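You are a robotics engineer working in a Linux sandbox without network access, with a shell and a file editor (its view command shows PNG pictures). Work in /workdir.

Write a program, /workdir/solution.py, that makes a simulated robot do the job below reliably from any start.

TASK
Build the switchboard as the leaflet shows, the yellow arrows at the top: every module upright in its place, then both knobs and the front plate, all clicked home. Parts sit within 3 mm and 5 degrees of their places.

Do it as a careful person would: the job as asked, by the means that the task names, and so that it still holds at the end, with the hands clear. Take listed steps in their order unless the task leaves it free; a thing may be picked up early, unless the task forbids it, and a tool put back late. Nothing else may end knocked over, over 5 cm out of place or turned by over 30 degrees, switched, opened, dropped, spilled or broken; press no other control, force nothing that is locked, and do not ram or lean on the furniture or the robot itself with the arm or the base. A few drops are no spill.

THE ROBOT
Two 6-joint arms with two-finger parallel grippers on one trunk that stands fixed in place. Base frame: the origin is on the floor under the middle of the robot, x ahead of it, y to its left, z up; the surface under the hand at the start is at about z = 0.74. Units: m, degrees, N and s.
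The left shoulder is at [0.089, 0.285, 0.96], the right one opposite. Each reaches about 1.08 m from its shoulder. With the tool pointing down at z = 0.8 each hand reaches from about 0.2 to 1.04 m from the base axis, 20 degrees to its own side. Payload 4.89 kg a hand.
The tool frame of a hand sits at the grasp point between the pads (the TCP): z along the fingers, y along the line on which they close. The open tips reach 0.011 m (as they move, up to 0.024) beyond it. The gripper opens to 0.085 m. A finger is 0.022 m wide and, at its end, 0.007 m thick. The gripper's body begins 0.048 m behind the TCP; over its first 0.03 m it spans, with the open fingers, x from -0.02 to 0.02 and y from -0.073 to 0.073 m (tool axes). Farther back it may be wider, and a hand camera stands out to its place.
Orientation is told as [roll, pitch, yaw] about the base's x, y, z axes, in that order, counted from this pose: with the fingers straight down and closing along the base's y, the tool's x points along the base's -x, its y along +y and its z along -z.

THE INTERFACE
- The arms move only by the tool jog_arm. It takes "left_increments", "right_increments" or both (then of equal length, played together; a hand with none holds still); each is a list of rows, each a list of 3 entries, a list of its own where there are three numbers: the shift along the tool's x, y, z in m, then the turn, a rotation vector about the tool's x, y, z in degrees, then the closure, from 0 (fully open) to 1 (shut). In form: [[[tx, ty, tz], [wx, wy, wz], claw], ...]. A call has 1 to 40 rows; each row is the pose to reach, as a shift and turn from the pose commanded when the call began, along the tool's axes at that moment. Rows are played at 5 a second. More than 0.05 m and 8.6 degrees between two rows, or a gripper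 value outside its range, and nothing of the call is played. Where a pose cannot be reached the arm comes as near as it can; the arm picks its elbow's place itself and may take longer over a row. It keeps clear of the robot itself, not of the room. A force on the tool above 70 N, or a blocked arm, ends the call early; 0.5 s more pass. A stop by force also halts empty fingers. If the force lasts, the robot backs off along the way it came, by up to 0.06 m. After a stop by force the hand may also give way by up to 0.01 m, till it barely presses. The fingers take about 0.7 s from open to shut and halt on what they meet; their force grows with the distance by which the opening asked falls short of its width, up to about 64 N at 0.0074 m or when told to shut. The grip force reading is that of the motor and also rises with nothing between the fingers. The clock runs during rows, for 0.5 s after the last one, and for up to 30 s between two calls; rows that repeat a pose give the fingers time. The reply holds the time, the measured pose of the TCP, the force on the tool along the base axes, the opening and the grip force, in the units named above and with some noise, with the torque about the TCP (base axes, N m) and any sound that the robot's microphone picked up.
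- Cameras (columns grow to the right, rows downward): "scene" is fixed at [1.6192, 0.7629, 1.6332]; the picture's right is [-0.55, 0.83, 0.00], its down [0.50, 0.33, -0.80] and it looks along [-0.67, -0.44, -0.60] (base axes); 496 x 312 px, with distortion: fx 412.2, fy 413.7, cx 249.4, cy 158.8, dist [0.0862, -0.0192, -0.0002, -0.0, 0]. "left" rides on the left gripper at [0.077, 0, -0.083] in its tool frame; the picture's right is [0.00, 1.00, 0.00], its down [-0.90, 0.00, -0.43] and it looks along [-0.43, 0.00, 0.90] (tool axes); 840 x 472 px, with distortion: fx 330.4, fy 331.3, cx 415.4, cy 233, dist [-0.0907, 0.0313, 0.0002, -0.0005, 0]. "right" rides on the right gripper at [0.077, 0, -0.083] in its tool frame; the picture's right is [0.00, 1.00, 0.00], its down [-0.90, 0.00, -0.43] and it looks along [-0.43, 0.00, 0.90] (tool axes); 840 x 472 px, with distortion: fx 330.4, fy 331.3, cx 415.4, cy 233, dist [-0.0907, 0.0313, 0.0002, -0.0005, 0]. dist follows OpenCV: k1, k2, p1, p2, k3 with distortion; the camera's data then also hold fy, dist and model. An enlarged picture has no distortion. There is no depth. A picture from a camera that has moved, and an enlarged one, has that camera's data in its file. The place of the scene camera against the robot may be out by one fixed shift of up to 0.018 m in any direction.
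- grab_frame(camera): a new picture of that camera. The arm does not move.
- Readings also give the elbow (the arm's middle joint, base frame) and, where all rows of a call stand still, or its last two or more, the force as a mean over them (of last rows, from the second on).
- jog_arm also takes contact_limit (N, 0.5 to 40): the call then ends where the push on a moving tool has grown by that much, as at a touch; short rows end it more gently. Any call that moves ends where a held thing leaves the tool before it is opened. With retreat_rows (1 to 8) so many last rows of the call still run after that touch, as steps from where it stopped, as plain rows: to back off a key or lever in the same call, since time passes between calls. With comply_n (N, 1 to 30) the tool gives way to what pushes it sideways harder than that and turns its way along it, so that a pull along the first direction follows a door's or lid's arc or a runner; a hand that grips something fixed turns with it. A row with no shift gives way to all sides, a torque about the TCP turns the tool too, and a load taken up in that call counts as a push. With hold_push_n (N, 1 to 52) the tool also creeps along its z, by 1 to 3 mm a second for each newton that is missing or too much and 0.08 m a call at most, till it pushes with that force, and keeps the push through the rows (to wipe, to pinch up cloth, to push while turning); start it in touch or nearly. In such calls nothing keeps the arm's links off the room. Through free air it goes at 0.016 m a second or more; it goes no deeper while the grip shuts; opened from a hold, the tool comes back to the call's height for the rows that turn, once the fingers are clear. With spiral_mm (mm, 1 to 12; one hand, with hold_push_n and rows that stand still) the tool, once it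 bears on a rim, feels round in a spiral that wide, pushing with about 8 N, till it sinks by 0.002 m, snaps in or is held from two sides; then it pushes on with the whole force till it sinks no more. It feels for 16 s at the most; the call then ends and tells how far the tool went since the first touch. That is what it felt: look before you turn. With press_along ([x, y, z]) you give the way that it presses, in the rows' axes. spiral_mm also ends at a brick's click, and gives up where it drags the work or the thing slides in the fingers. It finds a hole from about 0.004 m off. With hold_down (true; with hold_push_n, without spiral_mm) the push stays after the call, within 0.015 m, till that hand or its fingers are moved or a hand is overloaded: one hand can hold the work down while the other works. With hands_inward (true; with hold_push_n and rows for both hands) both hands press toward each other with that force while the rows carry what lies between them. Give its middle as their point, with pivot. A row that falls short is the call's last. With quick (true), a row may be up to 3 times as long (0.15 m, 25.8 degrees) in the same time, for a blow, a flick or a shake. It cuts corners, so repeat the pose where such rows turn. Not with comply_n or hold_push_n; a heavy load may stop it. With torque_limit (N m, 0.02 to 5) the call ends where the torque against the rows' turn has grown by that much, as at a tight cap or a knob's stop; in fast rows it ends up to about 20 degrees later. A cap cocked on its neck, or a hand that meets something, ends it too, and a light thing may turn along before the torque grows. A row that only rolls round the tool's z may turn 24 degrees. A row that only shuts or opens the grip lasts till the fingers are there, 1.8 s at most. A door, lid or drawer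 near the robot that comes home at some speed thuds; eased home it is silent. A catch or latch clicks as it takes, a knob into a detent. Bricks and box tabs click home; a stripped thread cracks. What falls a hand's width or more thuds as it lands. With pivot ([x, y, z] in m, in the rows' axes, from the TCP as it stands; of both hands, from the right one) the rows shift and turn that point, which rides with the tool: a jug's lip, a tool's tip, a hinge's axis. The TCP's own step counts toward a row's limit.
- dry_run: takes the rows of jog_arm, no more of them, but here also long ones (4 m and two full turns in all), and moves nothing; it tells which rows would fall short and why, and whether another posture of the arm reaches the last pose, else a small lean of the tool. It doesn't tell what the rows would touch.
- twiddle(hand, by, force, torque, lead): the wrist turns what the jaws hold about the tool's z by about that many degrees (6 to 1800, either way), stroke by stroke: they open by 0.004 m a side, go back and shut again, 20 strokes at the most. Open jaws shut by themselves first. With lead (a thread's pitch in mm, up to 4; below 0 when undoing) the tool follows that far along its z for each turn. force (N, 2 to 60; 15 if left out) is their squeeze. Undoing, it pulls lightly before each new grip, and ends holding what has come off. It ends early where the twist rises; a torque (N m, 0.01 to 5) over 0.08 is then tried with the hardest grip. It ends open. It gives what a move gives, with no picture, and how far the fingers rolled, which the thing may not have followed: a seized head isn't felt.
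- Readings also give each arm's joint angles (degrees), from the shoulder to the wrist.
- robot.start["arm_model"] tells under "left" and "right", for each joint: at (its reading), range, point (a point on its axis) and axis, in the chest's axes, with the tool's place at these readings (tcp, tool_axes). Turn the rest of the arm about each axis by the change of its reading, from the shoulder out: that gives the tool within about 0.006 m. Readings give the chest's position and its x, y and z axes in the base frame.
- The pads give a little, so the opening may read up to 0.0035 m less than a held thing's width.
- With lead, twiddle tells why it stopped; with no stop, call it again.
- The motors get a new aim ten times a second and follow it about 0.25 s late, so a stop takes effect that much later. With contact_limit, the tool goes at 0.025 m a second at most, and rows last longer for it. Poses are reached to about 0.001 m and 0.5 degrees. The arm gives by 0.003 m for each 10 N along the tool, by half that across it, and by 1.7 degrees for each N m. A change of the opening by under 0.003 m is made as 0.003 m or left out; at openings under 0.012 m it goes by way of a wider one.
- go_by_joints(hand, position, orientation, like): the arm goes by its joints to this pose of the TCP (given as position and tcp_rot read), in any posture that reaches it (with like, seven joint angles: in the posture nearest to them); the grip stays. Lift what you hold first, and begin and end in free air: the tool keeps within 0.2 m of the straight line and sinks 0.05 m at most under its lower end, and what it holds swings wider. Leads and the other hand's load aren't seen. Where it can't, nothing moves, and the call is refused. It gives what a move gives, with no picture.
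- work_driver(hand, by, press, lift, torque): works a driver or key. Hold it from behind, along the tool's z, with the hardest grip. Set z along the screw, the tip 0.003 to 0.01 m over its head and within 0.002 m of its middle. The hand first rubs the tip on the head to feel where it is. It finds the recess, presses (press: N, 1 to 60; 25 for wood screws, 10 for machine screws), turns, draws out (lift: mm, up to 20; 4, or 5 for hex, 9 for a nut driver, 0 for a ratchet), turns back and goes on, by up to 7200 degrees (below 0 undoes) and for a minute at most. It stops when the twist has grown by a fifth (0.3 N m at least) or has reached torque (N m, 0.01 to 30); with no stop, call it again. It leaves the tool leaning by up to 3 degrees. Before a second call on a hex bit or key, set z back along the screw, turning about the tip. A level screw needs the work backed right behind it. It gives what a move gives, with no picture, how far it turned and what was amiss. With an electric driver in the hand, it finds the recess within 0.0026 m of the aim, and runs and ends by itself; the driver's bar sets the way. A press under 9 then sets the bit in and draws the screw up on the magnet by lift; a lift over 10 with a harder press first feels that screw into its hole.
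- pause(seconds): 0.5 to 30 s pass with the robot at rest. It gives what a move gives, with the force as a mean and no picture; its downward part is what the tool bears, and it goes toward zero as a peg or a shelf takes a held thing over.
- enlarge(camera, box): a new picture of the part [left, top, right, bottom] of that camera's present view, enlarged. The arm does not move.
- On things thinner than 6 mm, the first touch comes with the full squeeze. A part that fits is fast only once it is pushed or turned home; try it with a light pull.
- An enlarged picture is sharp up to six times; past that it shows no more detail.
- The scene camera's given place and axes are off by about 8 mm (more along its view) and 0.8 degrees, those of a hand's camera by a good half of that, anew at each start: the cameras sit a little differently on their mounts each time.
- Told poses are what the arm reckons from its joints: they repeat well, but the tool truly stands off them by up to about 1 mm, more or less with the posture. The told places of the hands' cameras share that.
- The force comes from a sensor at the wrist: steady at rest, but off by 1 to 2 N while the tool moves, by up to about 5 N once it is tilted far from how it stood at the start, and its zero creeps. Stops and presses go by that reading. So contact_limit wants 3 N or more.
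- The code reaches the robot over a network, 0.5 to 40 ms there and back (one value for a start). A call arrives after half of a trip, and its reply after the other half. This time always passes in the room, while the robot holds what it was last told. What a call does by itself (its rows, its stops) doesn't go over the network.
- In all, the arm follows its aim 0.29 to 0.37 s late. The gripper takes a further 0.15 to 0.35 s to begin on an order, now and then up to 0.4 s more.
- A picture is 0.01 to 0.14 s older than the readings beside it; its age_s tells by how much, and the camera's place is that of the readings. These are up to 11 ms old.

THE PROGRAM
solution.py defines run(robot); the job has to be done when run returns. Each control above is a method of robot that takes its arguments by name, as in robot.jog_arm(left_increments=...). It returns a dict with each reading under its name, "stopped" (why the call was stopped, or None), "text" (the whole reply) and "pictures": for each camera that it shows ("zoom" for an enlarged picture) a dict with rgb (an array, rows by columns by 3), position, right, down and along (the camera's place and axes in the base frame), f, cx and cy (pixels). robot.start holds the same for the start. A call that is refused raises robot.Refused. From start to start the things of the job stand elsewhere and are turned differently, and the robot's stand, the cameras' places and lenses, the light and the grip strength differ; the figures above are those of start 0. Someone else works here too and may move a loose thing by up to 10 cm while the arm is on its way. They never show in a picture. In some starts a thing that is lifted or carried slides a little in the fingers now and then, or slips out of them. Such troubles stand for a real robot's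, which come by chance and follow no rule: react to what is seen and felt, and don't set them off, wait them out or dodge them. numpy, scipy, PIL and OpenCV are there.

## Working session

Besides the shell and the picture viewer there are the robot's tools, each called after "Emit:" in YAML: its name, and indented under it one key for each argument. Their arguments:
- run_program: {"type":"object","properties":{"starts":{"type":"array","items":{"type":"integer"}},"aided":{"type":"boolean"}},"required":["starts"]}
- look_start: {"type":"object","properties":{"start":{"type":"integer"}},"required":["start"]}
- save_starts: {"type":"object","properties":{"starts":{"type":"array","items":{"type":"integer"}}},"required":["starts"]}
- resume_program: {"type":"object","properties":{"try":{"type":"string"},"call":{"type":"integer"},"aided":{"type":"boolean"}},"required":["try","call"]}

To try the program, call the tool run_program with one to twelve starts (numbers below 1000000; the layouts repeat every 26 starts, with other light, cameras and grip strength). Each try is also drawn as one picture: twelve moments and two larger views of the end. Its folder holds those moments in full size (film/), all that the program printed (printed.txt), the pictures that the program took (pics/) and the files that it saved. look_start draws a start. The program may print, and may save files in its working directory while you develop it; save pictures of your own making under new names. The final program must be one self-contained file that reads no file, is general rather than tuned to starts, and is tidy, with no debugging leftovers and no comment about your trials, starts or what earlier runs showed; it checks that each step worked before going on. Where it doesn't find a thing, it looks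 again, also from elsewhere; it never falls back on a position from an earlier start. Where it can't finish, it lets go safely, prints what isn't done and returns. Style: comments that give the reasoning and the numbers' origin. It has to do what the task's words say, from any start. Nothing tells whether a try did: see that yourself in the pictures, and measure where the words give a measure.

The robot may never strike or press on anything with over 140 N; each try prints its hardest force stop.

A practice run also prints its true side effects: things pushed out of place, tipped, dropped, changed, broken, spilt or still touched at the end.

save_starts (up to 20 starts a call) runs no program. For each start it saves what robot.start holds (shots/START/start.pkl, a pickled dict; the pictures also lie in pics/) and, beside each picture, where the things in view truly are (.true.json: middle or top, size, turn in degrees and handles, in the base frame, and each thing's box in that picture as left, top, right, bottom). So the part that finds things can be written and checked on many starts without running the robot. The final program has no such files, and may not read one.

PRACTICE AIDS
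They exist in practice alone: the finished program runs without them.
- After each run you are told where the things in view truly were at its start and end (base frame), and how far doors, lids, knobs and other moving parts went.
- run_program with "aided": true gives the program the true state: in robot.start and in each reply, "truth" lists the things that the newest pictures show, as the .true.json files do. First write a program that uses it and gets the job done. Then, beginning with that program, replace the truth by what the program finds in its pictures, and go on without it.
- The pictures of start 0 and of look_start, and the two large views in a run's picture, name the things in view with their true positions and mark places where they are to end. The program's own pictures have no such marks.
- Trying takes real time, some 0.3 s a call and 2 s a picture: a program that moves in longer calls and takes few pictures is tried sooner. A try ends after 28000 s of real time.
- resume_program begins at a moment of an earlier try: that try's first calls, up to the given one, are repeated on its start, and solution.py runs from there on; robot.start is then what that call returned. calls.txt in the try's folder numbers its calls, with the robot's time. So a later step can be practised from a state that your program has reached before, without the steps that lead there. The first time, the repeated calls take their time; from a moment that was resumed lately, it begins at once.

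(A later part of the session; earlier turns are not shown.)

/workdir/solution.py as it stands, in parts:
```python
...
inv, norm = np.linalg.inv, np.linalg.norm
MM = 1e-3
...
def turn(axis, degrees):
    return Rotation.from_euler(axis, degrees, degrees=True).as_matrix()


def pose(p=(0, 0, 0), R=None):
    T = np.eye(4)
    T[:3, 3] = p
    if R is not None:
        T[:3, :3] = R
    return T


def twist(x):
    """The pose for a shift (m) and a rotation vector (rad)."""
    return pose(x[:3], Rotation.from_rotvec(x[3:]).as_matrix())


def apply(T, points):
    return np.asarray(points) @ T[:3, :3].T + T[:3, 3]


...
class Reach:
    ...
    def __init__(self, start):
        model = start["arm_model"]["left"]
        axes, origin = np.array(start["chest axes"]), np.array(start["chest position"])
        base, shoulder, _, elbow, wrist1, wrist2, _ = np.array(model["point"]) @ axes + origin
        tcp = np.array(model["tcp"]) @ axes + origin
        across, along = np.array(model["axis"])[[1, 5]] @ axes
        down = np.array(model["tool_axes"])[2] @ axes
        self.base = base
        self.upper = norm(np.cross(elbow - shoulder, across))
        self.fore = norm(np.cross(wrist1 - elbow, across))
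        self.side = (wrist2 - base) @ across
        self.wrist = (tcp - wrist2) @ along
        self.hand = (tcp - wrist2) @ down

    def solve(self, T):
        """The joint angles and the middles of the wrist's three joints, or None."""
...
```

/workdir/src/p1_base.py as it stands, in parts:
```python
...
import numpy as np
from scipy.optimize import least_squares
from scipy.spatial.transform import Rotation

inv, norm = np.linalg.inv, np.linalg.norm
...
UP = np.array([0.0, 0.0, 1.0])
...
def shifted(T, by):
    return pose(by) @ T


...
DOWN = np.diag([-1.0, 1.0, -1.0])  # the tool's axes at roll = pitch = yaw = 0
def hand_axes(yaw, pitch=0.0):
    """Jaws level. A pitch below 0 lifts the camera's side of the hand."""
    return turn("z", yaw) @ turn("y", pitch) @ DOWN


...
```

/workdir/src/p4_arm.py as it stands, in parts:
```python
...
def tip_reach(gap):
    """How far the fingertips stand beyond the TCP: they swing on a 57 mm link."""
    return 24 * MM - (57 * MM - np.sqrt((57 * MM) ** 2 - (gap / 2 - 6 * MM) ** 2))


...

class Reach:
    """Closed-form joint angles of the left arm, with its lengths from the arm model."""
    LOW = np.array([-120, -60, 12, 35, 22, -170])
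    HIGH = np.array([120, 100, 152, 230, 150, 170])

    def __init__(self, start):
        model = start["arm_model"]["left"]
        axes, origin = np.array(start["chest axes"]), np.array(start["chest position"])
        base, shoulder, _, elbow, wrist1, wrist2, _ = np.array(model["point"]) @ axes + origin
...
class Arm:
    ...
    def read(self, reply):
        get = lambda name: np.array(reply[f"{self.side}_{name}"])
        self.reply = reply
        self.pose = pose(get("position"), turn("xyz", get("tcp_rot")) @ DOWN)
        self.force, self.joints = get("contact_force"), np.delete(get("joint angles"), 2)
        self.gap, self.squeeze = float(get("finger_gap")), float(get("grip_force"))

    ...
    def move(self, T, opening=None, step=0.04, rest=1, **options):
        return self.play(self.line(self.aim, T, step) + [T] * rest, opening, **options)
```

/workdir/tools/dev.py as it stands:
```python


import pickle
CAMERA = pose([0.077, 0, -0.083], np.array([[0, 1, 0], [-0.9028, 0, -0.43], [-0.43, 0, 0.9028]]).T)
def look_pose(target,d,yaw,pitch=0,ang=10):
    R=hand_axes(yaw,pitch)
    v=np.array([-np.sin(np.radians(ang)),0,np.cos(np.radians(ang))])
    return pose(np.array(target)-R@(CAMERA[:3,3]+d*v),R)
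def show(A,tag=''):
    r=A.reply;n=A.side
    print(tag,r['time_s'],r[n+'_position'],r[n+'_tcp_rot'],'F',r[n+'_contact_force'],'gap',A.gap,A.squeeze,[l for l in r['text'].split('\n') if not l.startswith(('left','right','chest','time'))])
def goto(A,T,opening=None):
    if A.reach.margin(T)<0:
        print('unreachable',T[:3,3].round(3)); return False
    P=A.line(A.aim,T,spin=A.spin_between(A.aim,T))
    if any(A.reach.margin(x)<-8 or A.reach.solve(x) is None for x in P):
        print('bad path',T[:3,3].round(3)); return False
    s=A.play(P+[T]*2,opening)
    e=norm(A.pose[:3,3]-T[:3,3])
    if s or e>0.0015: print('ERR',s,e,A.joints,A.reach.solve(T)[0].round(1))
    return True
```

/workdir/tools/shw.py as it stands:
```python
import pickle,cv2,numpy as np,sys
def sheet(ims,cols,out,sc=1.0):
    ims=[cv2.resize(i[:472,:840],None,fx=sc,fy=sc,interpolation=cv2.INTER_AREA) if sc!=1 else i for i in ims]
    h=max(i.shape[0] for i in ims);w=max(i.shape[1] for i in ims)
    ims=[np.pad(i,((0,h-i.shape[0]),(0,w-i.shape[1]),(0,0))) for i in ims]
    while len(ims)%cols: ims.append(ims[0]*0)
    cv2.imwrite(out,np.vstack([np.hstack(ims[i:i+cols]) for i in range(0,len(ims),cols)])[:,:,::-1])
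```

View /workdir/view/a.png

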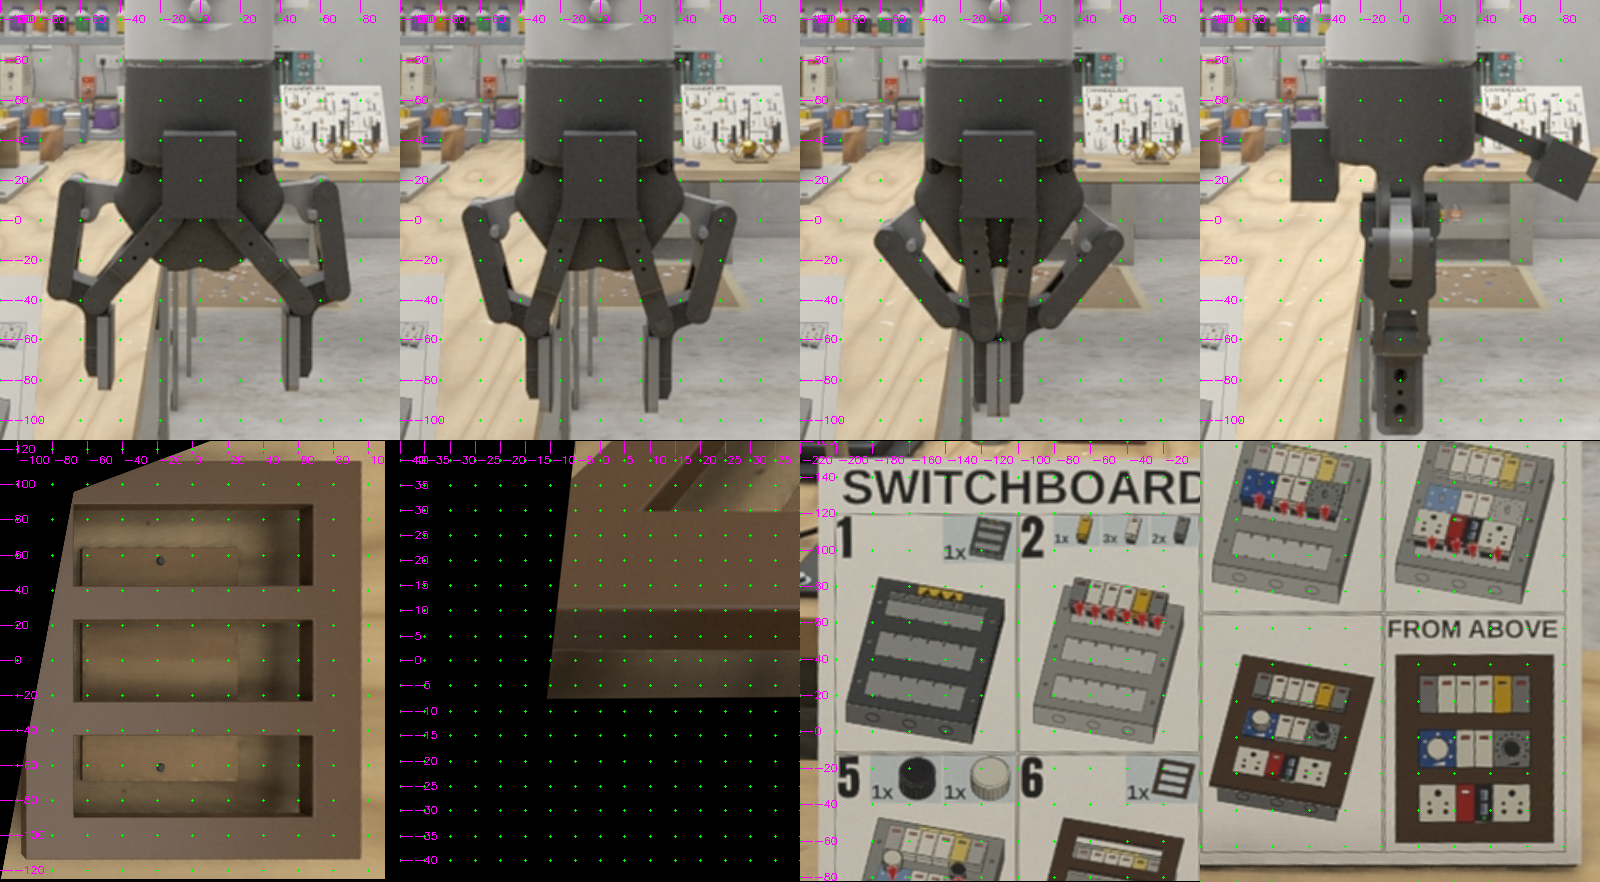

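```bash
cd /workdir; cat > src/p2_shapes.py <<'EOF'


# ---------------------------------------------------------------- shapes
# All sizes are in mm, measured in close pictures of the parts.

def oblong(x0, x1, y0, y1, z):
    return np.array([[x0, y0, z], [x1, y0, z], [x1, y1, z], [x0, y1, z]], float)


def centred(w, h, z, x=0.0, y=0.0):
    return oblong(x - w / 2, x + w / 2, y - h / 2, y + h / 2, z)


def disc(r, z, x=0.0, y=0.0, n=10):
    a = 2 * np.pi * np.arange(n) / n
    r = r * 2 / (1 + np.cos(np.pi / n))  # so that the sides straddle the true circle
    return np.column_stack([x + r * np.cos(a), y + r * np.sin(a), np.full(n, z)])


def block(x0, x1, y0, y1, z0, z1, paint=None):
    return oblong(x0, x1, y0, y1, z0), oblong(x0, x1, y0, y1, z1), paint


def unit_normal(face):
    n = np.cross(face, np.roll(face, -1, 0)).sum(0)
    return n / norm(n)


def within(face, points):
    """Which points, seen along the normal of a convex face, lie inside it."""
    inward = np.cross(unit_normal(face), np.roll(face, -1, 0) - face)
    return (((points[:, None] - face) * inward).sum(2) >= 0).all(1)


def scatter(face, spacing):
    """Points spread over a convex face, and the area that each stands for."""
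    n = unit_normal(face)
    u = (face[1] - face[0]) / norm(face[1] - face[0])
    axes = np.array([u, np.cross(n, u)])
    flat = (face - face[0]) @ axes.T
    low, size = flat.min(0), np.ptp(flat, axis=0)
    counts = np.maximum(1, np.round(size / spacing)).astype(int)
    grid = np.stack(np.meshgrid(*[(np.arange(k) + 0.5) / k for k in counts]), -1).reshape(-1, 2)
    points = face[0] + (low + grid * size) @ axes
    return points[within(face, points)], size.prod() / counts.prod()


class Shape:
    """Convex solids (lower outline, upper outline, paint) and flat marks (outline, paint).

    It keeps points on its skin, to compare colours, and points on its edges, to fit a pose.
    """

    def __init__(self, solids, marks=(), spacing=None, outlines=None):
        faces, self.hulls, lines = [], [], []
        planes = np.zeros((len(solids), max(len(s[0]) for s in solids) + 2, 4))
        planes[..., 3] = -1
        for k, (low, high, paint) in enumerate(solids):
            low, high, n = low * MM, high * MM, len(low)
            own = [low[::-1], high] + [np.array([low[i - 1], low[i], high[i], high[i - 1]]) for i in range(n)]
            planes[k, :n + 2] = [[*unit_normal(f), -unit_normal(f) @ f[0]] for f in own]
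            faces += [(f, paint) for f in own]
            self.hulls.append(np.vstack([low, high]))
            lines += [(ring[i - 1], ring[i]) for ring in (low, high) for i in range(n)]
            lines += list(zip(low, high)) if n == 4 else []
        self.planes, self.corners = planes, np.vstack(self.hulls)
        self.low, self.high = self.corners.min(0), self.corners.max(0)
        self.middle = (self.low + self.high) / 2
        if spacing:
            marks = [(outline * MM, paint) for outline, paint in marks]
            rings = [m[0] for m in marks]
            if outlines is not None:
                lines, rings = [], rings + [o * MM for o in outlines]
            self.cover(faces, marks, spacing * MM)
            self.trace(lines + [(ring[i - 1], ring[i]) for ring in rings for i in range(len(ring))], spacing * MM)

    def depth(self, points):
        """How far outside the shape each point is (below 0 inside); near corners a little too small."""
        return (points @ self.planes[..., :3].transpose(0, 2, 1) + self.planes[:, None, :, 3]).max(2).min(0)

    def cover(self, faces, marks, spacing):
        rows = []
        for k, (face, paint) in enumerate(faces + marks):
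            is_mark, n = k >= len(faces), unit_normal(face)
            points, area = scatter(face, spacing / 2 if is_mark else spacing)
            keep = self.depth(points + 0.2 * MM * n) > 0
            for mark, _ in [] if is_mark else marks:
                keep &= ~(within(mark, points) & (abs((points - mark[0]) @ unit_normal(mark)) < MM))
            rows += [(p, n, area, PAINTS[paint], is_mark) for p in points[keep]]
        self.skin, self.normals, self.areas, self.paints, self.marked = map(np.array, zip(*rows))

    def trace(self, lines, spacing):
        rows = {}
        for a, b in lines:
            n = max(1, round(norm(b - a) / spacing))
            for t in (np.arange(n) + 0.5) / n:
                rows[tuple(np.round(a + t * (b - a), 6))] = (b - a) / norm(b - a)
        self.rim, self.rim_along = np.array(list(rows)), np.array(list(rows.values()))

    def hides(self, points, eye):
        """Which points lie behind the shape for an eye; all in the shape's own frame."""
        normals, offsets = self.planes[..., :3], self.planes[..., 3]
        at_point = points @ normals.transpose(0, 2, 1) + offsets[:, None] + 0.05 * MM
        at_eye = (normals @ eye + offsets)[:, None] + 0.05 * MM
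        cross = at_point / np.where(at_point == at_eye, 1e-12, at_point - at_eye)
        enter = np.where(at_point > 0, np.where(at_eye > 0, 2, cross), 0).max(2)
        leave = np.where((at_point <= 0) & (at_eye > 0), cross, 1).min(2)
        return (enter < leave).any(0)


# Colours of faces that look up, in a picture scaled so that the bench's wood has the colour WOOD.
WOOD = np.array([165.0, 136.0, 92.0])
PAINTS = {"white": (222, 222, 214), "grey": (135, 138, 142), "dark": (64, 65, 68), "black": (55, 55, 55),
          "yellow": (220, 182, 48), "red": (175, 52, 50), "blue": (62, 95, 165), "green": (80, 180, 80),
          "steel": (175, 178, 182), "box": (88, 91, 95), "label": (235, 205, 80), "brown": (112, 86, 72),
          "paper": (205, 202, 192), "print": (75, 56, 44)}

PITCH, ROW_PITCH = 22.5, 66.0  # of the box's slots along a row, and of its rows
LENGTH, NECK, FACE = 44.6, 22.0, 32.0  # a module's length; heights of its head's underside and face
BOX_TOP, KNOB_HEIGHT, SHAFT_TOP, PLATE_THICK = 45.0, 16.0, 44.0, 8.0


def module_shape(units, paint, extra=(), marks=()):
    """A head on one or two dark bodies with tapered feet. It stands on z = 0, its top end toward +y."""
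    solids = []
    for x in (np.arange(units) - (units - 1) / 2) * PITCH:
        solids += [(centred(14.2, 35.8, 0, x), centred(18.6, 40.2, 4.5, x), "dark"),
                   (centred(18.6, 40.2, 4.5, x), centred(18.6, 40.2, NECK, x), "dark")]
    width = units * PITCH - 0.6
    solids.append((centred(width, LENGTH, NECK), centred(width, LENGTH, FACE), paint))
    return Shape(solids + list(extra), marks, spacing=2.2)


def switch_shape(paint, mark):
    top = centred(18.2, 38.2, FACE + 0.9)
    top[:2, 2] = FACE + 3.0  # the rocker stands out farther at the lower end
    flag = centred(10, 4, FACE + 1.5, y=13.5)
    return module_shape(1, paint, [(centred(18.2, 38.2, FACE), top, paint)], [(flag, mark)])


def dial_shape(paint, mark, dots):
    marks = [(disc(1.65, FACE, 18 * np.cos(a), 18 * np.sin(a), 6), mark)
             for a in np.radians(np.linspace(-30, 210, dots))]
    marks.append((np.array([[-9, -19.5, FACE], [9, -19.5, FACE], [9, -15, FACE]]), mark))
    return module_shape(2, paint, [(disc(3, FACE, n=8), disc(2.8, SHAFT_TOP, n=8), "steel")], marks)


def knob_shape(radius, paint):
    ring = lambda r, z: disc(r, z, n=20)
    bevel = KNOB_HEIGHT - 1.5
    return Shape([(ring(radius - 0.3, 0), ring(radius, bevel), paint),
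                  (ring(radius, bevel), ring(radius - 1.5, KNOB_HEIGHT), paint)], spacing=2.2)


def frame_shape(size, window, z0, z1, paint, marks=()):
    """A slab with three windows, one for each row."""
    (w, h), (a, b) = np.array(size) / 2, np.array(window) / 2
    ys = [-h, -ROW_PITCH - b, -ROW_PITCH + b, -b, b, ROW_PITCH - b, ROW_PITCH + b, h]
    solids = [block(-a, a, y0, y1, z0, z1, paint) for y0, y1 in zip(ys[::2], ys[1::2])]
    solids += [block(-w, -a, -h, h, z0, z1, paint), block(a, w, -h, h, z0, z1, paint)]
    outlines = [centred(*size, z1)] + [centred(*window, z1, y=k * ROW_PITCH) for k in (-1, 0, 1)]
    return Shape(solids, marks, spacing=5, outlines=outlines)


def leaflet_shape():
    """The board in its own plane, with the dark pictures of the finished switchboard."""
    marks = [(oblong(111, 198, 15, 118, 0), "print"), (oblong(18, 88, 42, 108, 0), "print"),
             (oblong(-85, -18, 48, 105, 0), "print"), (oblong(-188, -118, 158, 222, 0), "dark")]
    shape = Shape([block(-210, 210, 0, 300, -4, 0, "paper")], marks, spacing=12, outlines=[])
    outline = oblong(-210, 210, 0, 300, 0) * MM
    shape.trace([(outline[i - 1], outline[i]) for i in range(4)], 8 * MM)
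    return shape


SHAPES = {
    "light switch": switch_shape("white", "red"),
    "two-way switch": switch_shape("grey", "red"),
    "bell push": switch_shape("yellow", "black"),
    "power switch": switch_shape("red", "white"),
    "charger": module_shape(1, "black", marks=[(centred(7.4, 12.2, FACE, y=y), "steel") for y in (-6.8, 9.8)]
                            + [(disc(1.9, FACE, y=-17.5, n=6), "green")]),
    "five-pin insert": module_shape(2, "white", marks=[
        (disc(r, FACE, x, y, 8), "black")
        for r, x, y in [(4.4, 0, 12.3), (2.4, -10.3, 0), (2.4, 10.3, 0), (3.2, -9.6, -10), (3.2, 9.6, -10)]]),
    "fan regulator": dial_shape("blue", "white", 5),
    "dimmer": dial_shape("grey", "black", 11),
    "white knob": knob_shape(14, "white"),
    "black knob": knob_shape(12, "dark"),
}
BOX = frame_shape((171.8, 207.8), (132.1, 41.1), 0, BOX_TOP, "box", [(centred(60, 13, BOX_TOP, y=95.5), "label")])
PLATE = frame_shape((191.6, 227.8), (136.9, 46.9), 0, PLATE_THICK, "brown")
LEAFLET = leaflet_shape()
LEAFLET_REST = pose([0, 0, 4 * MM], turn("x", 60))  # it leans back on its stand
EOF
cat > src/p3_vision.py <<'EOF'


# ---------------------------------------------------------------- vision

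def tones(rgb):
    """Brightness and two hues on a log scale; the 20 keeps the grain of dark pixels small."""
    r, g, b = np.moveaxis(np.log(np.asarray(rgb, np.float32) + 20), -1, 0)
    return np.stack([(r + g + b) / 3, r - g, g - b], -1)


def wood_colour(rgb):
    """The median colour of the light, orange pixels, or None where there are few."""
    pixels = cv2.resize(rgb, None, fx=0.2, fy=0.2, interpolation=cv2.INTER_AREA).reshape(-1, 3).astype(float)
    light, red, yellow = tones(pixels).T
    wood = (red > 0.04) & (red < 0.36) & (yellow > 0.17) & (yellow < 0.6) & (light > 4.45)
    if wood.mean() < 0.04:
        return None
    wood &= light > np.percentile(light[wood], 30)
    return np.median(pixels[wood], 0)


class View:
    """An enlarged (so undistorted) picture, its camera, and what of the hand is in the way."""

    def __init__(self, picture, mount, wood, hand=()):
        u, _, v = np.linalg.svd(np.column_stack([picture[k] for k in ("right", "down", "along")]))
        self.told = pose(picture["position"], u @ v)
        self.camera = self.told @ mount
        self.f, self.centre = picture["f"], np.array([picture["cx"], picture["cy"]])
        self.rgb, self.hand = picture["rgb"], list(hand)
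        self.size = np.array(self.rgb.shape[1::-1])
        own = wood_colour(self.rgb)
        self.wood = wood if own is None else own
        rgb = cv2.GaussianBlur(self.rgb.astype(np.float32), (0, 0), 0.8) * (WOOD / self.wood).astype(np.float32)
        self.roots = 16 * np.sqrt(rgb + 4)  # so that edges between dark faces count too
        self.tones = tones(rgb)
        light, red, yellow = np.moveaxis(self.tones - tones(WOOD), -1, 0)
        # Shadows make the wood much darker, but hardly change its hue.
        self.woodiness = np.exp(-0.5 * ((light / np.where(light > 0, 0.16, 0.42)) ** 2
                                        + (red / 0.055) ** 2 + (yellow / 0.075) ** 2))
        self.ground = np.log(STRAY + self.woodiness).astype(np.float32)

    @property
    def eye(self):
        return self.camera[:3, 3]

    def project(self, points, camera=None):
        camera = self.camera if camera is None else camera
        q = (points - camera[:3, 3]) @ camera[:3, :3]
        return q[..., :2] / np.maximum(q[..., 2:], 0.01) * self.f + self.centre

    def on_plane(self, pixels, z):
        flat = (np.asarray(pixels, float) - self.centre) / self.f
        rays = np.concatenate([flat, np.ones_like(flat[..., :1])], -1) @ self.camera[:3, :3].T
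        return self.eye + rays * (z - self.eye[2]) / np.minimum(rays[..., 2:], -0.05)

    def framed(self, points, border=2):
        uv = self.project(points)
        return ((uv > border) & (uv < self.size - 1 - border)).all(-1)

    def clear(self, points, others=()):
        """Which points are in the picture and not behind the hand or the given (shape, pose) pairs."""
        seen = self.framed(points)
        for shape, T in self.hand + list(others):
            if seen.any():
                back = inv(T)
                seen[seen] = ~shape.hides(apply(back, points[seen]), apply(back, self.eye))
        return seen

    def outline(self, things, grow=0):
        """The pixels that (shape, pose) pairs cover, grown by so many pixels."""
        mask = np.zeros(self.size[::-1], np.uint8)
        for shape, T in things:
            for hull in shape.hulls:
                points = apply(T, hull)
                if ((points - self.eye) @ self.camera[:3, 2]).max() > 0.02:
                    cv2.fillConvexPoly(mask, cv2.convexHull(self.project(points).round().astype(np.int32)), 1)
        return cv2.dilate(mask, np.ones((2 * grow + 1,) * 2, np.uint8)) > 0

    def edges(self, points, along, reach):
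        """Looks across each edge, `reach` pixels either way: the pixel found, the way across, a weight."""
        uv = self.project(points)
        tangent = self.project(points + 0.1 * MM * along) - uv
        tangent /= norm(tangent, axis=1, keepdims=True) + 1e-12
        across = tangent[:, ::-1] * [1, -1]
        steps = np.arange(-reach - 1, reach + 2)
        grid = (uv[:, None, None] + steps[:, None, None] * across[:, None, None]
                + np.array([-2, 0, 2])[:, None] * tangent[:, None, None]).astype(np.float32).reshape(len(uv), -1, 2)
        profile = cv2.remap(self.roots, grid[..., 0], grid[..., 1], cv2.INTER_LINEAR,
                            borderMode=cv2.BORDER_REPLICATE).reshape(len(uv), len(steps), 3, 3).mean(2)
        slope = norm(profile[:, 2:] - profile[:, :-2], axis=2) / 2
        before, here, after, steps = slope[:, :-2], slope[:, 1:-1], slope[:, 2:], steps[2:-2]
        merit = (here >= before) * (here >= after) * np.minimum(here, 15) * np.exp(-(steps / reach) ** 2)
        best = (np.arange(len(uv)), merit.argmax(1))
        bend = np.minimum(before[best] - 2 * here[best] + after[best], -1e-6)
        offset = steps[best[1]] + np.clip(0.5 * (before[best] - after[best]) / bend, -0.5, 0.5)
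        weight = (merit[best] > 0) * (here[best] > 2) * np.minimum(here[best] / 8, 1)
        return uv + offset[:, None] * across, across, weight


STRAY = 0.012  # the likelihood of a colour that is neither wood nor the expected paint
SIDE_LIGHT = np.array([0.58, 0.54, 0.48])  # upright faces are dimmer, and lit warmly by the bench


def likeness(shape, T, view, others=(), shifts=None, every=1, only=None):
    """How much better the shape at T explains the colours than the bare bench does.

    Returns the evidence summed over the seen skin, and that skin's area (both in mm^2);
    with shifts, one sum for each shift of T.
    """
    pick = np.arange(len(shape.skin))[::every] if only is None else np.flatnonzero(only)
    points, normals = apply(T, shape.skin[pick]), shape.normals[pick] @ T[:3, :3].T
    rays = view.eye - points
    facing = (rays * normals).sum(1) / norm(rays, axis=1)
    seen = facing > 0.05
    seen[seen] = ~shape.hides(shape.skin[pick[seen]], apply(inv(T), view.eye))
    if shifts is None:
        seen[seen] = view.clear(points[seen], others)
    pick, points, up = pick[seen], points[seen], np.clip(normals[seen, 2:], -0.5, 1)
    weights = shape.areas[pick] * facing[seen] * every / MM ** 2
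    expected = tones(shape.paints[pick] * (SIDE_LIGHT + (1 - SIDE_LIGHT) * up))
    spread = ((1 + 0.6 * (1 - up)) * [0.15, 0.06, 0.07] + 0.2 * abs(expected) * [0, 1, 1]).astype(np.float32)
    uv = view.project(points[None] + (0 if shifts is None else shifts[:, None])).round().astype(int)
    inside = ((uv >= 0) & (uv < view.size)).all(-1)
    u, v = np.clip(uv[..., 0], 0, view.size[0] - 1), np.clip(uv[..., 1], 0, view.size[1] - 1)
    match = np.exp(-0.5 * (((view.tones[v, u] - expected) / spread) ** 2).sum(-1))
    evidence = ((np.log(0.15 * STRAY + 0.5 * match) - view.ground[v, u]) * inside) @ weights
    return (evidence[0] if shifts is None else evidence), weights.sum()


def seen_edges(shape, T, view, others, reach):
    """Edge points in the shape's frame, with what View.edges finds for them."""
    points = apply(T, shape.rim)
    seen = view.clear(points, [(shape, T)] + list(others))
    if not seen.any():
        return shape.rim[seen], np.zeros((0, 2)), np.zeros((0, 2)), np.zeros(0)
    pixels = int(np.clip(reach * view.f / norm(points[seen].mean(0) - view.eye), 3, 60))
    return (shape.rim[seen], *view.edges(points[seen], shape.rim_along[seen] @ T[:3, :3].T, pixels))


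FLAT = np.array([1, 1, 0, 0, 0, 1.0])  # a thing that rests on a known height: x, y and turn are free


def fit(shape, T, views, others=(), free=FLAT, reaches=(4, 2.5, 1.5, 0.8, 0.6), axes=np.eye(3)):
    """Moves the shape's edges onto the pictures' edges.

    `free` says how far (m, rad) the pose may stray along and about `axes`; `reaches` (mm) how far
    edges are sought in each round. Returns the pose and the share of edge points that then agree.
    """
    frame = pose(apply(T, shape.middle), axes)
    placed = lambda x: frame @ twist(x) @ inv(frame) @ T
    x, loose, share = np.zeros(6), np.flatnonzero(free), 0.0
    for reach in reaches:
        found = [(view, *seen_edges(shape, placed(x), view, others, reach * MM)) for view in views]
        weights = np.concatenate([f[4] for f in found])
        if (weights > 0).sum() < 12:
            return placed(x), 0.0
        scale = np.concatenate([norm(apply(placed(x), f[1]) - f[0].eye, axis=1) / f[0].f for f in found])

        def misses(x):
            now = placed(x)
            return scale * np.concatenate([((view.project(apply(now, points)) - pixels) * across).sum(1)
                                           for view, points, pixels, across, _ in found])

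        for _ in range(3):
            miss = misses(x)
            slopes = np.column_stack([(misses(x + 1e-5 * np.eye(6)[k]) - miss) / 1e-5 for k in loose])
            # Neighbouring points err alike, so each counts as if it were only good to 1 mm.
            w = weights / (1 + (miss / np.maximum(0.25 * reach * MM, 0.5 * scale)) ** 2) / MM ** 2
            prior = 1 / np.asarray(free)[loose] ** 2
            x[loose] -= np.linalg.solve(slopes.T * w @ slopes + np.diag(prior), slopes.T * w @ miss + prior * x[loose])
        share = np.mean((weights > 0) & (abs(misses(x)) < np.maximum(0.5 * MM, 1.2 * scale)))
    return placed(x), share
EOF
cat > tools/build.sh <<'EOF'
#!/bin/bash
cd /workdir; cat src/p*.py > core.py
if [ -n "$1" ]; then cat core.py "$@" > solution.py; else cp core.py solution.py; fi
EOF
chmod +x tools/build.sh; cat src/p*.py > core.py
cat > tools/vis.py <<'EOF'
import sys; sys.path.insert(0,'/workdir'); sys.path.insert(0,'/workdir/tools')
from core import *
import pickle,json,glob
from shw import sheet
def draw(view,things,im=None,col=(0,255,0),others=()):
    im=view.rgb.copy() if im is None else im
    for shape,T in things:
        P=apply(T,shape.rim); s=view.clear(P,[(shape,T)]+list(others))
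        for u,v in view.project(P[s]): cv2.circle(im,(int(round(u*16)),int(round(v*16))),16,col,-1,cv2.LINE_AA,4)
    return im
def rest_pose(shape,R,x,y,z=0.74):
    T=pose([0,0,0],R); c=apply(T,shape.middle); T[:3,3]=[x-c[0],y-c[1],z-apply(T,shape.corners)[:,2].min()]; return T
EOF
cat > tools/m3.py <<'EOF'
from vis import *
import time
D=pickle.load(open('data/D3b.pkl','rb')); M=twist(np.load('data/cal3.npy')[:6])
tr=dict(fan=('fan regulator',0.605,0.294,-129,0),light=('light switch',0.579,0.16,152,0),power=('power switch',0.477,0.222,147,0),five=('five-pin insert',0.546,-0.032,-79,0),dim=('dimmer',0.756,0.039,65,0),bell=('bell push',0.407,0.047,41,-84),usb=('charger',0.849,0.052,-18,-84),wk=('white knob',0.959,0.225,0,0),bk=('black knob',0.994,0.337,0,0))
ims=[]
for k,(n,a,b,y,t) in tr.items():
    V=[View(d['pic'],M,WOOD) for d in D if d['tag']==k]; S=SHAPES[n]
    T0=rest_pose(S,turn('z',y)@turn('y',t),a,b)
    t0=time.time()
    T,sh=fit(S,T0,V,free=[1,1,1,1,1,1 if 'knob' not in n else 0])
    d=inv(T0)@T
    print(k,round(sh,2),((apply(T,S.middle)-apply(T0,S.middle))*1e3).round(2),Rotation.from_matrix(d[:3,:3]).as_rotvec(degrees=True).round(2),[round(np.divide(*likeness(S,T,v)),2) for v in V],[v.wood for v in V],len(S.skin),len(S.rim),round(time.time()-t0,2))
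    for v in V[:2]:
        T1,_=fit(S,T,[v],reaches=(1,.6))
        ims.append(draw(v,[(S,T1)])[:,200:640])
sheet(ims[:4]+ims[6:8]+ims[10:16],4,'view/a.png')
EOF
python3 tools/m3.py
```

```text
fan 0.9 [ 0.54  0.13 -1.37] [-0.21  0.03 -0.12] [np.float64(3.07), np.float64(3.19), np.float64(1.87)] [array([135., 113.,  82.]), array([150., 125.,  90.]), array([169., 145., 107.])] 2215 620 0.05
light 0.93 [ 0.47  0.39 -1.51] [ 0.22 -0.11 -0.61] [np.float64(2.92), np.float64(1.83), np.float64(2.43)] [array([139., 118.,  86.]), array([168., 144., 107.]), array([155., 133.,  97.])] 1228 446 0.04
power 0.98 [ 0.2   0.21 -1.24] [-0.33  0.21  0.07] [np.float64(2.75), np.float64(2.66)] [array([148., 126.,  92.]), array([171., 146., 107.])] 1228 446 0.02
five 0.83 [ 1.01  0.71 -1.39] [0.2  0.14 0.13] [np.float64(3.04), np.float64(2.42), np.float64(2.32)] [array([155., 131.,  95.]), array([176., 150., 109.]), array([166., 142., 104.])] 2234 604 0.04
dim 0.84 [ 0.44  0.56 -1.15] [ 0.08 -0.37 -0.54] [np.float64(2.48), np.float64(2.25), np.float64(2.45)] [array([139., 117.,  86.]), array([146., 122.,  90.]), array([155., 131.,  95.])] 2252 656 0.05
bell 0.84 [ 0.84  0.01 -1.19] [ 0.03 -0.49 -0.06] [np.float64(3.0), np.float64(2.68), np.float64(2.21)] [array([159., 135.,  99.]), array([166., 142., 103.]), array([169., 145., 107.])] 1228 446 0.04
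usb 0.85 [ 0.8   0.49 -1.07] [-0.59  0.22 -0.14] [np.float64(1.17), np.float64(2.21), np.float64(2.3)] [array([141., 118.,  88.]), array([178., 153., 111.]), array([168., 144., 106.])] 1278 370 0.04
wk 0.98 [ 0.39  0.61 -0.56] [0.15 0.11 0.  ] [np.float64(2.39), np.float64(1.2)] [array([152., 130.,  96.]), array([166., 142., 107.])] 529 120 0.02
bk 1.0 [ 0.19  0.46 -0.85] [0.2  0.13 0.  ] [np.float64(1.47), np.float64(1.42)] [array([155., 132.,  96.]), array([168., 145., 107.])] 486 120 0.02
```

View /workdir/view/a.png

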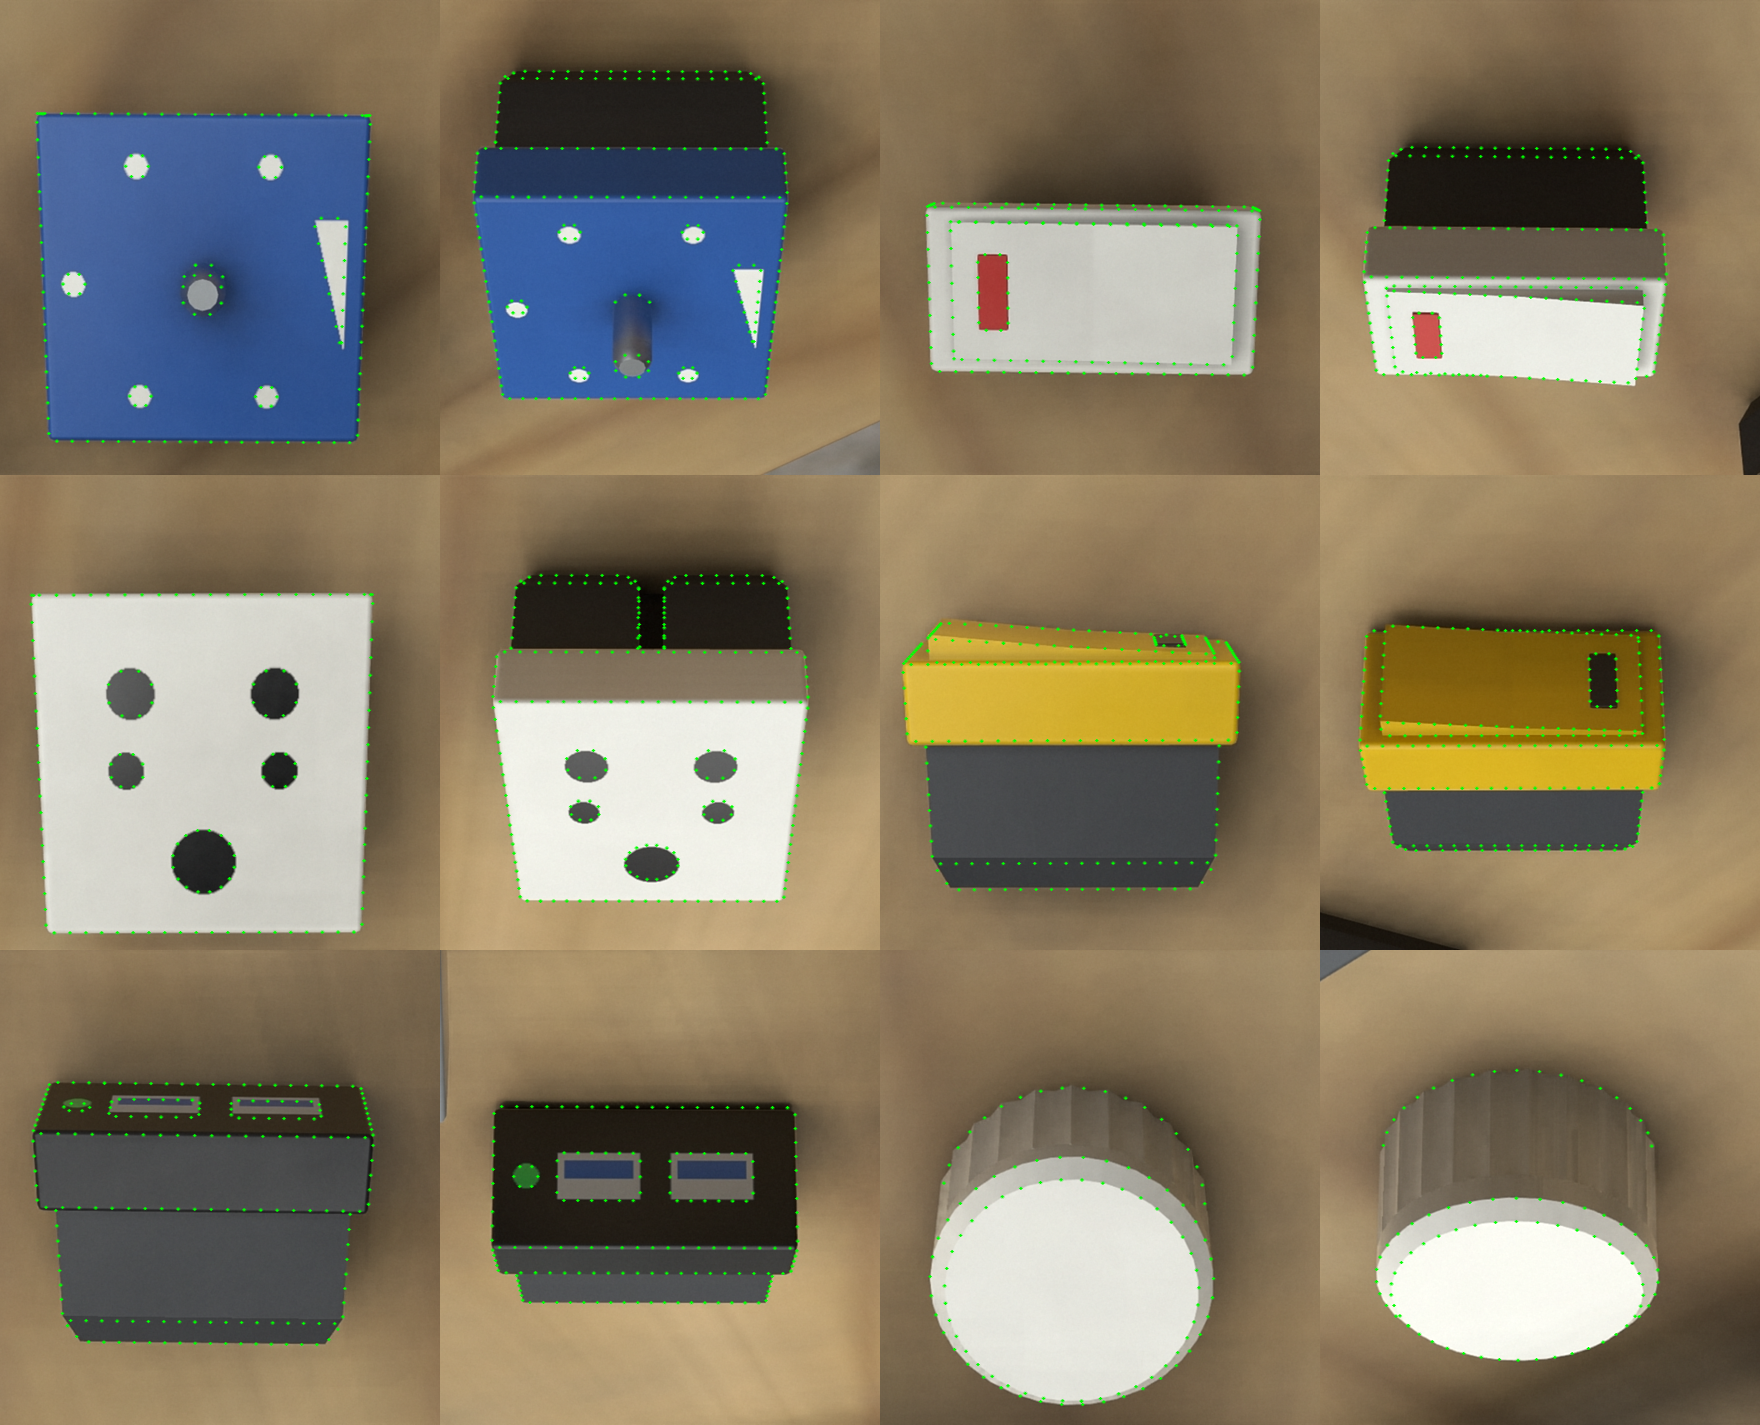

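```bash
cd /workdir; python3 - <<'EOF'
import re
s=open('src/p1_base.py').read()
s=s.replace("from scipy.optimize import least_squares\n","from scipy.optimize import least_squares\nfrom scipy.spatial import ConvexHull\n")
open('src/p1_base.py','w').write(s)
s=open('src/p3_vision.py').read()
s=s.replace("weights = shape.areas[pick] * facing[seen] * every / MM ** 2","weights = shape.areas[pick] * facing[seen] * every / MM ** 2 * np.where(shape.marked[pick], 2, 1)")
s=s.replace("def likeness(shape, T, view, others=(), shifts=None, every=1, only=None):","def likeness(shape, T, view, others=(), shifts=None, count=None):")
s=s.replace("""    pick = np.arange(len(shape.skin))[::every] if only is None else np.flatnonzero(only)
""","""    pick = shape.order[:count]
    every = len(shape.skin) / len(pick)
""")
open('src/p3_vision.py','w').write(s)
s=open('src/p2_shapes.py').read()
s=s.replace("""self.paints, self.marked = map(np.array, zip(*rows))
""","""self.paints, self.marked = map(np.array, zip(*rows))
        self.order = np.argsort(np.arange(len(rows)) * 0.618034 % 1)  # any first few are evenly spread
""")
s=s.replace('''    def hides(self, points, eye):''','''    def resting(self, down):
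        """The turn that lays the shape on the side toward `down`, and how high its middle then is."""
        hull = ConvexHull(self.corners - self.middle).equations
        *normal, offset = hull[np.argmax(hull[:, :3] @ down / -hull[:, 3])]
        return Rotation.align_vectors([-UP], [normal])[0].as_matrix(), -offset

    def hides(self, points, eye):''')
open('src/p2_shapes.py','w').write(s)
EOF
cat > src/p5_world.py <<'EOF'


# ---------------------------------------------------------------- what is where

X, Y, Z = np.eye(3)
CELL = 4 * MM
GRID = np.stack(np.meshgrid(np.arange(0.1, 1.45, CELL), np.arange(-0.45, 0.85, CELL), indexing="ij"), -1)
# Rooms that the hand keeps out of: the plate with its battens, the leaflet with its stand.
PLATE_ROOM = Shape([block(-96, 96, -114, 114, -30, PLATE_THICK)])
LEAFLET_ROOM = Shape([(oblong(-212, 212, -3, 190, -4), oblong(-212, 212, 150, 190, 266), None)])


def round_kernel(radius):
    return cv2.getStructuringElement(cv2.MORPH_ELLIPSE, (2 * max(1, int(radius)) + 1,) * 2)


def spin_about(T, point, degrees, axis=UP):
    return pose(point, Rotation.from_rotvec(np.radians(degrees) * axis).as_matrix()) @ pose(-point) @ T


class Part:
    def __init__(self, kind, T):
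        self.kind, self.shape, self.T = kind, SHAPES[kind], T
        self.quality = 0.0

    @property
    def middle(self):
        return apply(self.T, self.shape.middle)

    @property
    def upright(self):
        return self.T[2, 2] > 0.97

    @property
    def round(self):
        return self.kind.endswith("knob")


RESTS = {(kind, side): shape.resting(down) for kind, shape in SHAPES.items()
         for side, down in {"foot": -Z, "side": X, "end": Y, "face": Z + 0.3 * Y}.items()}


def rested(kind, side, yaw, place):
    """The pose of a part that lies on that side, with its middle over `place` (which has the ground's height)."""
    R, height = RESTS[kind, side]
    return pose(place + height * UP, turn("z", yaw) @ R) @ pose(-SHAPES[kind].middle)


def judge(part, view, others, reaches=(4, 2.5, 1.5, 0.8)):
    """Fits a resting part to the picture. Returns the evidence for it, and notes its quality."""
    part.T, share = fit(part.shape, part.T, [view], others, FLAT * [1, 1, 1, 1, 1, not (part.round and part.upright)],
                        reaches)
    evidence, area = likeness(part.shape, part.T, view, others)
    part.quality = min(evidence / max(area, 150) / 1.5, share / 0.65)  # 1 and more is a sure match
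    return evidence + 2.0 * area * (share - 0.65)


def face_right(part, view, others):
    """Of the turns that leave a module's outline the same, keeps the one that its marks bear out."""
    step = 180 if part.shape.high[0] < 15 * MM else 90
    turns = [part.T @ pose(R=turn("z", a)) for a in range(0, 360, step)]
    part.T = max(turns, key=lambda T: likeness(part.shape, T, view, others)[0])


def recognise(view, places, others, kinds, sides):
    """The part and pose that best explain the picture, with its middle over one of the places."""
    start, tries = places.mean(0), []
    for kind in kinds:
        for side in sides:
            span = 1 if kind.endswith("knob") and side in ("foot", "face") else 180 if side in ("foot", "face") else 360
            found = []
            for yaw in range(0, span, 15):
                T = rested(kind, side, yaw, start)
                evidence, _ = likeness(SHAPES[kind], T, view, shifts=places - start, count=260)
                found.append((evidence.max(), kind, shifted(T, places[evidence.argmax()] - start)))
            found.sort(key=lambda t: -t[0])
            tries += found[:3]
    tries.sort(key=lambda t: -t[0])
    best, best_evidence = None, 0
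    for evidence, kind, T in tries[:10]:
        if evidence > 0.45 * tries[0][0] > 0:
            part = Part(kind, T)
            judge(part, view, others, (5, 4, 2.5))
            if not part.round:
                face_right(part, view, others)
            evidence = judge(part, view, others, (2, 1.2, 0.8))
            if evidence > best_evidence:
                best, best_evidence = part, evidence
    return best


class World:
    def __init__(self):
        self.bench = 0.74  # the task's figure, until the fingers have felt it
        self.top = np.zeros(GRID.shape[:2], bool)  # the cells of GRID that are bench
        self.box = self.plate = self.leaflet = None
        self.loose, self.fitted = [], []  # a fitted part's pose is in the box's frame

    def fixed_things(self):
        things = [(shape, T) for shape, T in [(PLATE_ROOM, self.plate), (LEAFLET_ROOM, self.leaflet)] if T is not None]
        if self.box is not None:
            things += [(BOX, self.box)] + [(part.shape, self.box @ part.T) for part in self.fitted]
        return things

    def things(self, without=None):
        return self.fixed_things() + [(part.shape, part.T) for part in self.loose if part is not without]

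    def on_bench(self, points, top=None):
        cells = np.round((points[..., :2] - GRID[0, 0]) / CELL).astype(int)
        cells = np.clip(cells, 0, np.array(GRID.shape[:2]) - 1)
        return (self.top if top is None else top)[cells[..., 0], cells[..., 1]]

    def map_bench(self, views):
        """The bench is where wood is seen, with the gaps that things on it leave closed."""
        points = np.dstack([GRID, np.full(GRID.shape[:2], self.bench)])
        wood = np.zeros(GRID.shape[:2], np.uint8)
        for view in views:
            uv = view.project(points).astype(np.float32)
            bare = ((view.woodiness > 0.25) & ~view.outline(view.hand, 4)).astype(np.uint8)
            wood |= cv2.remap(bare, uv[..., 0], uv[..., 1], cv2.INTER_NEAREST)
        wood = cv2.morphologyEx(wood, cv2.MORPH_OPEN, round_kernel(2))
        _, labels, stats, _ = cv2.connectedComponentsWithStats(cv2.dilate(wood, round_kernel(3)))
        wood &= labels == 1 + np.argmax(stats[1:, cv2.CC_STAT_AREA])
        wood = cv2.morphologyEx(np.pad(wood, 40), cv2.MORPH_CLOSE, round_kernel(0.14 / CELL))[40:-40, 40:-40]
        self.top = cv2.erode(wood, round_kernel(2)) > 0

    def search(self, shape, rest, height, views, span=360):
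        """Finds a large thing anywhere on the bench: by its colours first, then by its edges."""
        near = cv2.dilate(self.top.astype(np.uint8), round_kernel(0.04 / CELL)) > 0
        places = GRID[::4, ::4][near[::4, ::4]]
        places = np.column_stack([places, np.zeros(len(places))])
        tries = []
        for yaw in range(0, span, 10):
            T = pose([0, 0, self.bench + height], turn("z", yaw)) @ rest
            evidence = np.zeros(len(places))
            for view in views:
                below = view.on_plane(view.size / 2, self.bench) * [1, 1, 0]
                close = view.framed(places + apply(T, shape.middle), -100)
                if close.any():
                    evidence[close] += likeness(shape, shifted(T, below), view, shifts=places[close] - below,
                                                count=300)[0]
            tries.append((evidence.max(), shifted(T, places[evidence.argmax()])))
        tries.sort(key=lambda t: -t[0])
        found = []
        for _, T in tries[:6]:
            T, share = fit(shape, T, views, reaches=(16, 12, 8, 5, 3))
            found.append((sum(likeness(shape, T, view)[0] for view in views), share, T))
        evidence, share, T = max(found, key=lambda t: t[0])
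        return T if evidence > 0 and share > 0.25 else None

    def blobs(self, view, things):
        """Patches on the bench that are not wood and not one of the things; largest first, as places."""
        pixels = np.dstack(np.meshgrid(*map(np.arange, view.size)))
        ground = view.on_plane(pixels, self.bench + 15 * MM)
        per_mm = view.f * MM / norm(view.on_plane(view.size / 2, self.bench) - view.eye)
        strange = (view.woodiness < 0.01) & self.on_bench(ground) & ~view.outline(things + view.hand, int(2.5 * per_mm))
        strange = cv2.morphologyEx(strange.astype(np.uint8), cv2.MORPH_OPEN, round_kernel(2.5 * per_mm))
        strange = cv2.morphologyEx(strange, cv2.MORPH_CLOSE, round_kernel(3 * per_mm))
        count, labels = cv2.connectedComponents(strange)
        found = []
        for k in range(1, count):
            cells = np.unique(np.round(ground[labels == k][::3, :2] / CELL), axis=0)
            if 15 <= len(cells) < 1500:  # the smallest part covers 28 cells
                found.append(np.column_stack([cells * CELL, np.full(len(cells), self.bench)]))
        return sorted(found, key=len, reverse=True)

    def in_plain_view(self, part, view, others):
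        points = apply(part.T, part.shape.skin[part.shape.order[:60]])
        return view.framed(points, 3).all() and view.clear(points, others).mean() > 0.75

    def observe(self, view, kinds):
        """Brings the list of loose parts up to date with a picture."""
        for part in list(self.loose):
            others = self.things(without=part)
            if self.in_plain_view(part, view, others):
                judge(part, view, others, (3, 2, 1.2, 0.8, 0.6))
                if part.quality < 0.75:
                    self.loose.remove(part)
        tried = []
        while True:
            fresh = [b for b in self.blobs(view, self.things())
                     if not any(len(b) == len(t) and norm(b.mean(0) - t.mean(0)) < CELL for t in tried)]
            if not fresh or len(tried) > 25:
                return
            found = []
            for places in fresh:
                tried.append(places)
                others = self.things()
                part = recognise(view, places, others, kinds, ("foot", "side"))
                if part is None or part.quality < 1:
                    part = recognise(view, places, others, kinds, ("foot", "side", "end", "face"))
                if (part and part.quality > 0.75 and self.in_plain_view(part, view, others)
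                        and all(shape.depth(apply(inv(T), part.middle[None]))[0] > 6 * MM for shape, T in others)):
                    self.loose.append(part)
                    found.append(part)
            if not found:
                return
EOF
cat >> src/p4_arm.py <<'EOF'
EOF
python3 - <<'EOF'
s=open('/workdir/src/p4_arm.py').read()
s=s.replace('''class Reach:''','''def finger_blocks(gap):
    """The fingers and their links as blocks in the tool's frame (mm), measured in side views."""
    tip, y = tip_reach(gap) / MM, gap / 2 / MM
    blocks = []
    for side in (1, -1):
        for half, inner, outer, front, back in [(11, y, y + 7, tip, tip - 38), (11, y + 7, y + 13.5, tip - 6, tip - 38),
                                                (19, y - 4, y + 32, tip - 37, -48)]:
            blocks.append(block(-half, half, *sorted([side * inner, side * outer]), back, front))
    return blocks


def hand_shape(gap):
    """What of the hand its own camera sees."""
    return Shape(finger_blocks(gap) + [block(-20, 20, -75, 75, -70, -47)])


class Reach:''')
open('/workdir/src/p4_arm.py','w').write(s)
EOF
cat >> tools/vis.py <<'EOF'
NAMES={'phone charger insert':'charger','light dimmer':'dimmer','white fan knob':'white knob','black dimmer knob':'black knob'}
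def undist(pic):
    p=dict(pic); K=np.array([[p['f'],0,p['cx']],[0,p['fy'],p['cy']],[0,0,1]]);K2=K.copy();K2[1,1]=p['f']
    p['rgb']=cv2.undistort(p['rgb'],K,np.array(p['dist']),None,K2); return p
def truth(s):
    th={}
    for c in ['scene','right','left']:
        for t in json.load(open(f'/workdir/shots/{s%26}/pics/000_{c}.true.json'))['things']:
            t['name']=NAMES.get(t['name'],t['name']); th[(t['name'],tuple(t['centre']))]=t
    return list(th.values())
EOF
cat > tools/e4.py <<'EOF'
def run(robot):
    L=Arm(robot,'left'); Rr=Arm(robot,'right')
    Rr.move(pose([*Rr.aim[:2,3],1.13],DOWN),rest=0); Rr.move(pose([0.33,-0.48,1.15],DOWN))
    L.move(pose([*L.aim[:2,3],1.12],DOWN),rest=0)
    D=[]
    for x,y,z,pitch,yaw in [(0.50,0.38,1.12,10,0),(0.70,0.40,1.12,0,0),(0.80,0.40,1.10,-25,0),(0.78,0.12,1.10,-28,0),(0.70,0.08,1.12,0,0),(0.50,0.06,1.12,10,0)]:
        if goto(L,pose([x,y,z],hand_axes(yaw,pitch))):
            D.append(dict(pic=robot.enlarge(camera='left',box=[160,0,670,288])['pictures']['zoom'],T=L.pose,gap=L.gap))
    pickle.dump(D,open('S.pkl','wb'))
EOF
tools/build.sh tools/dev.py tools/e4.py
```

```text
(no output)
```

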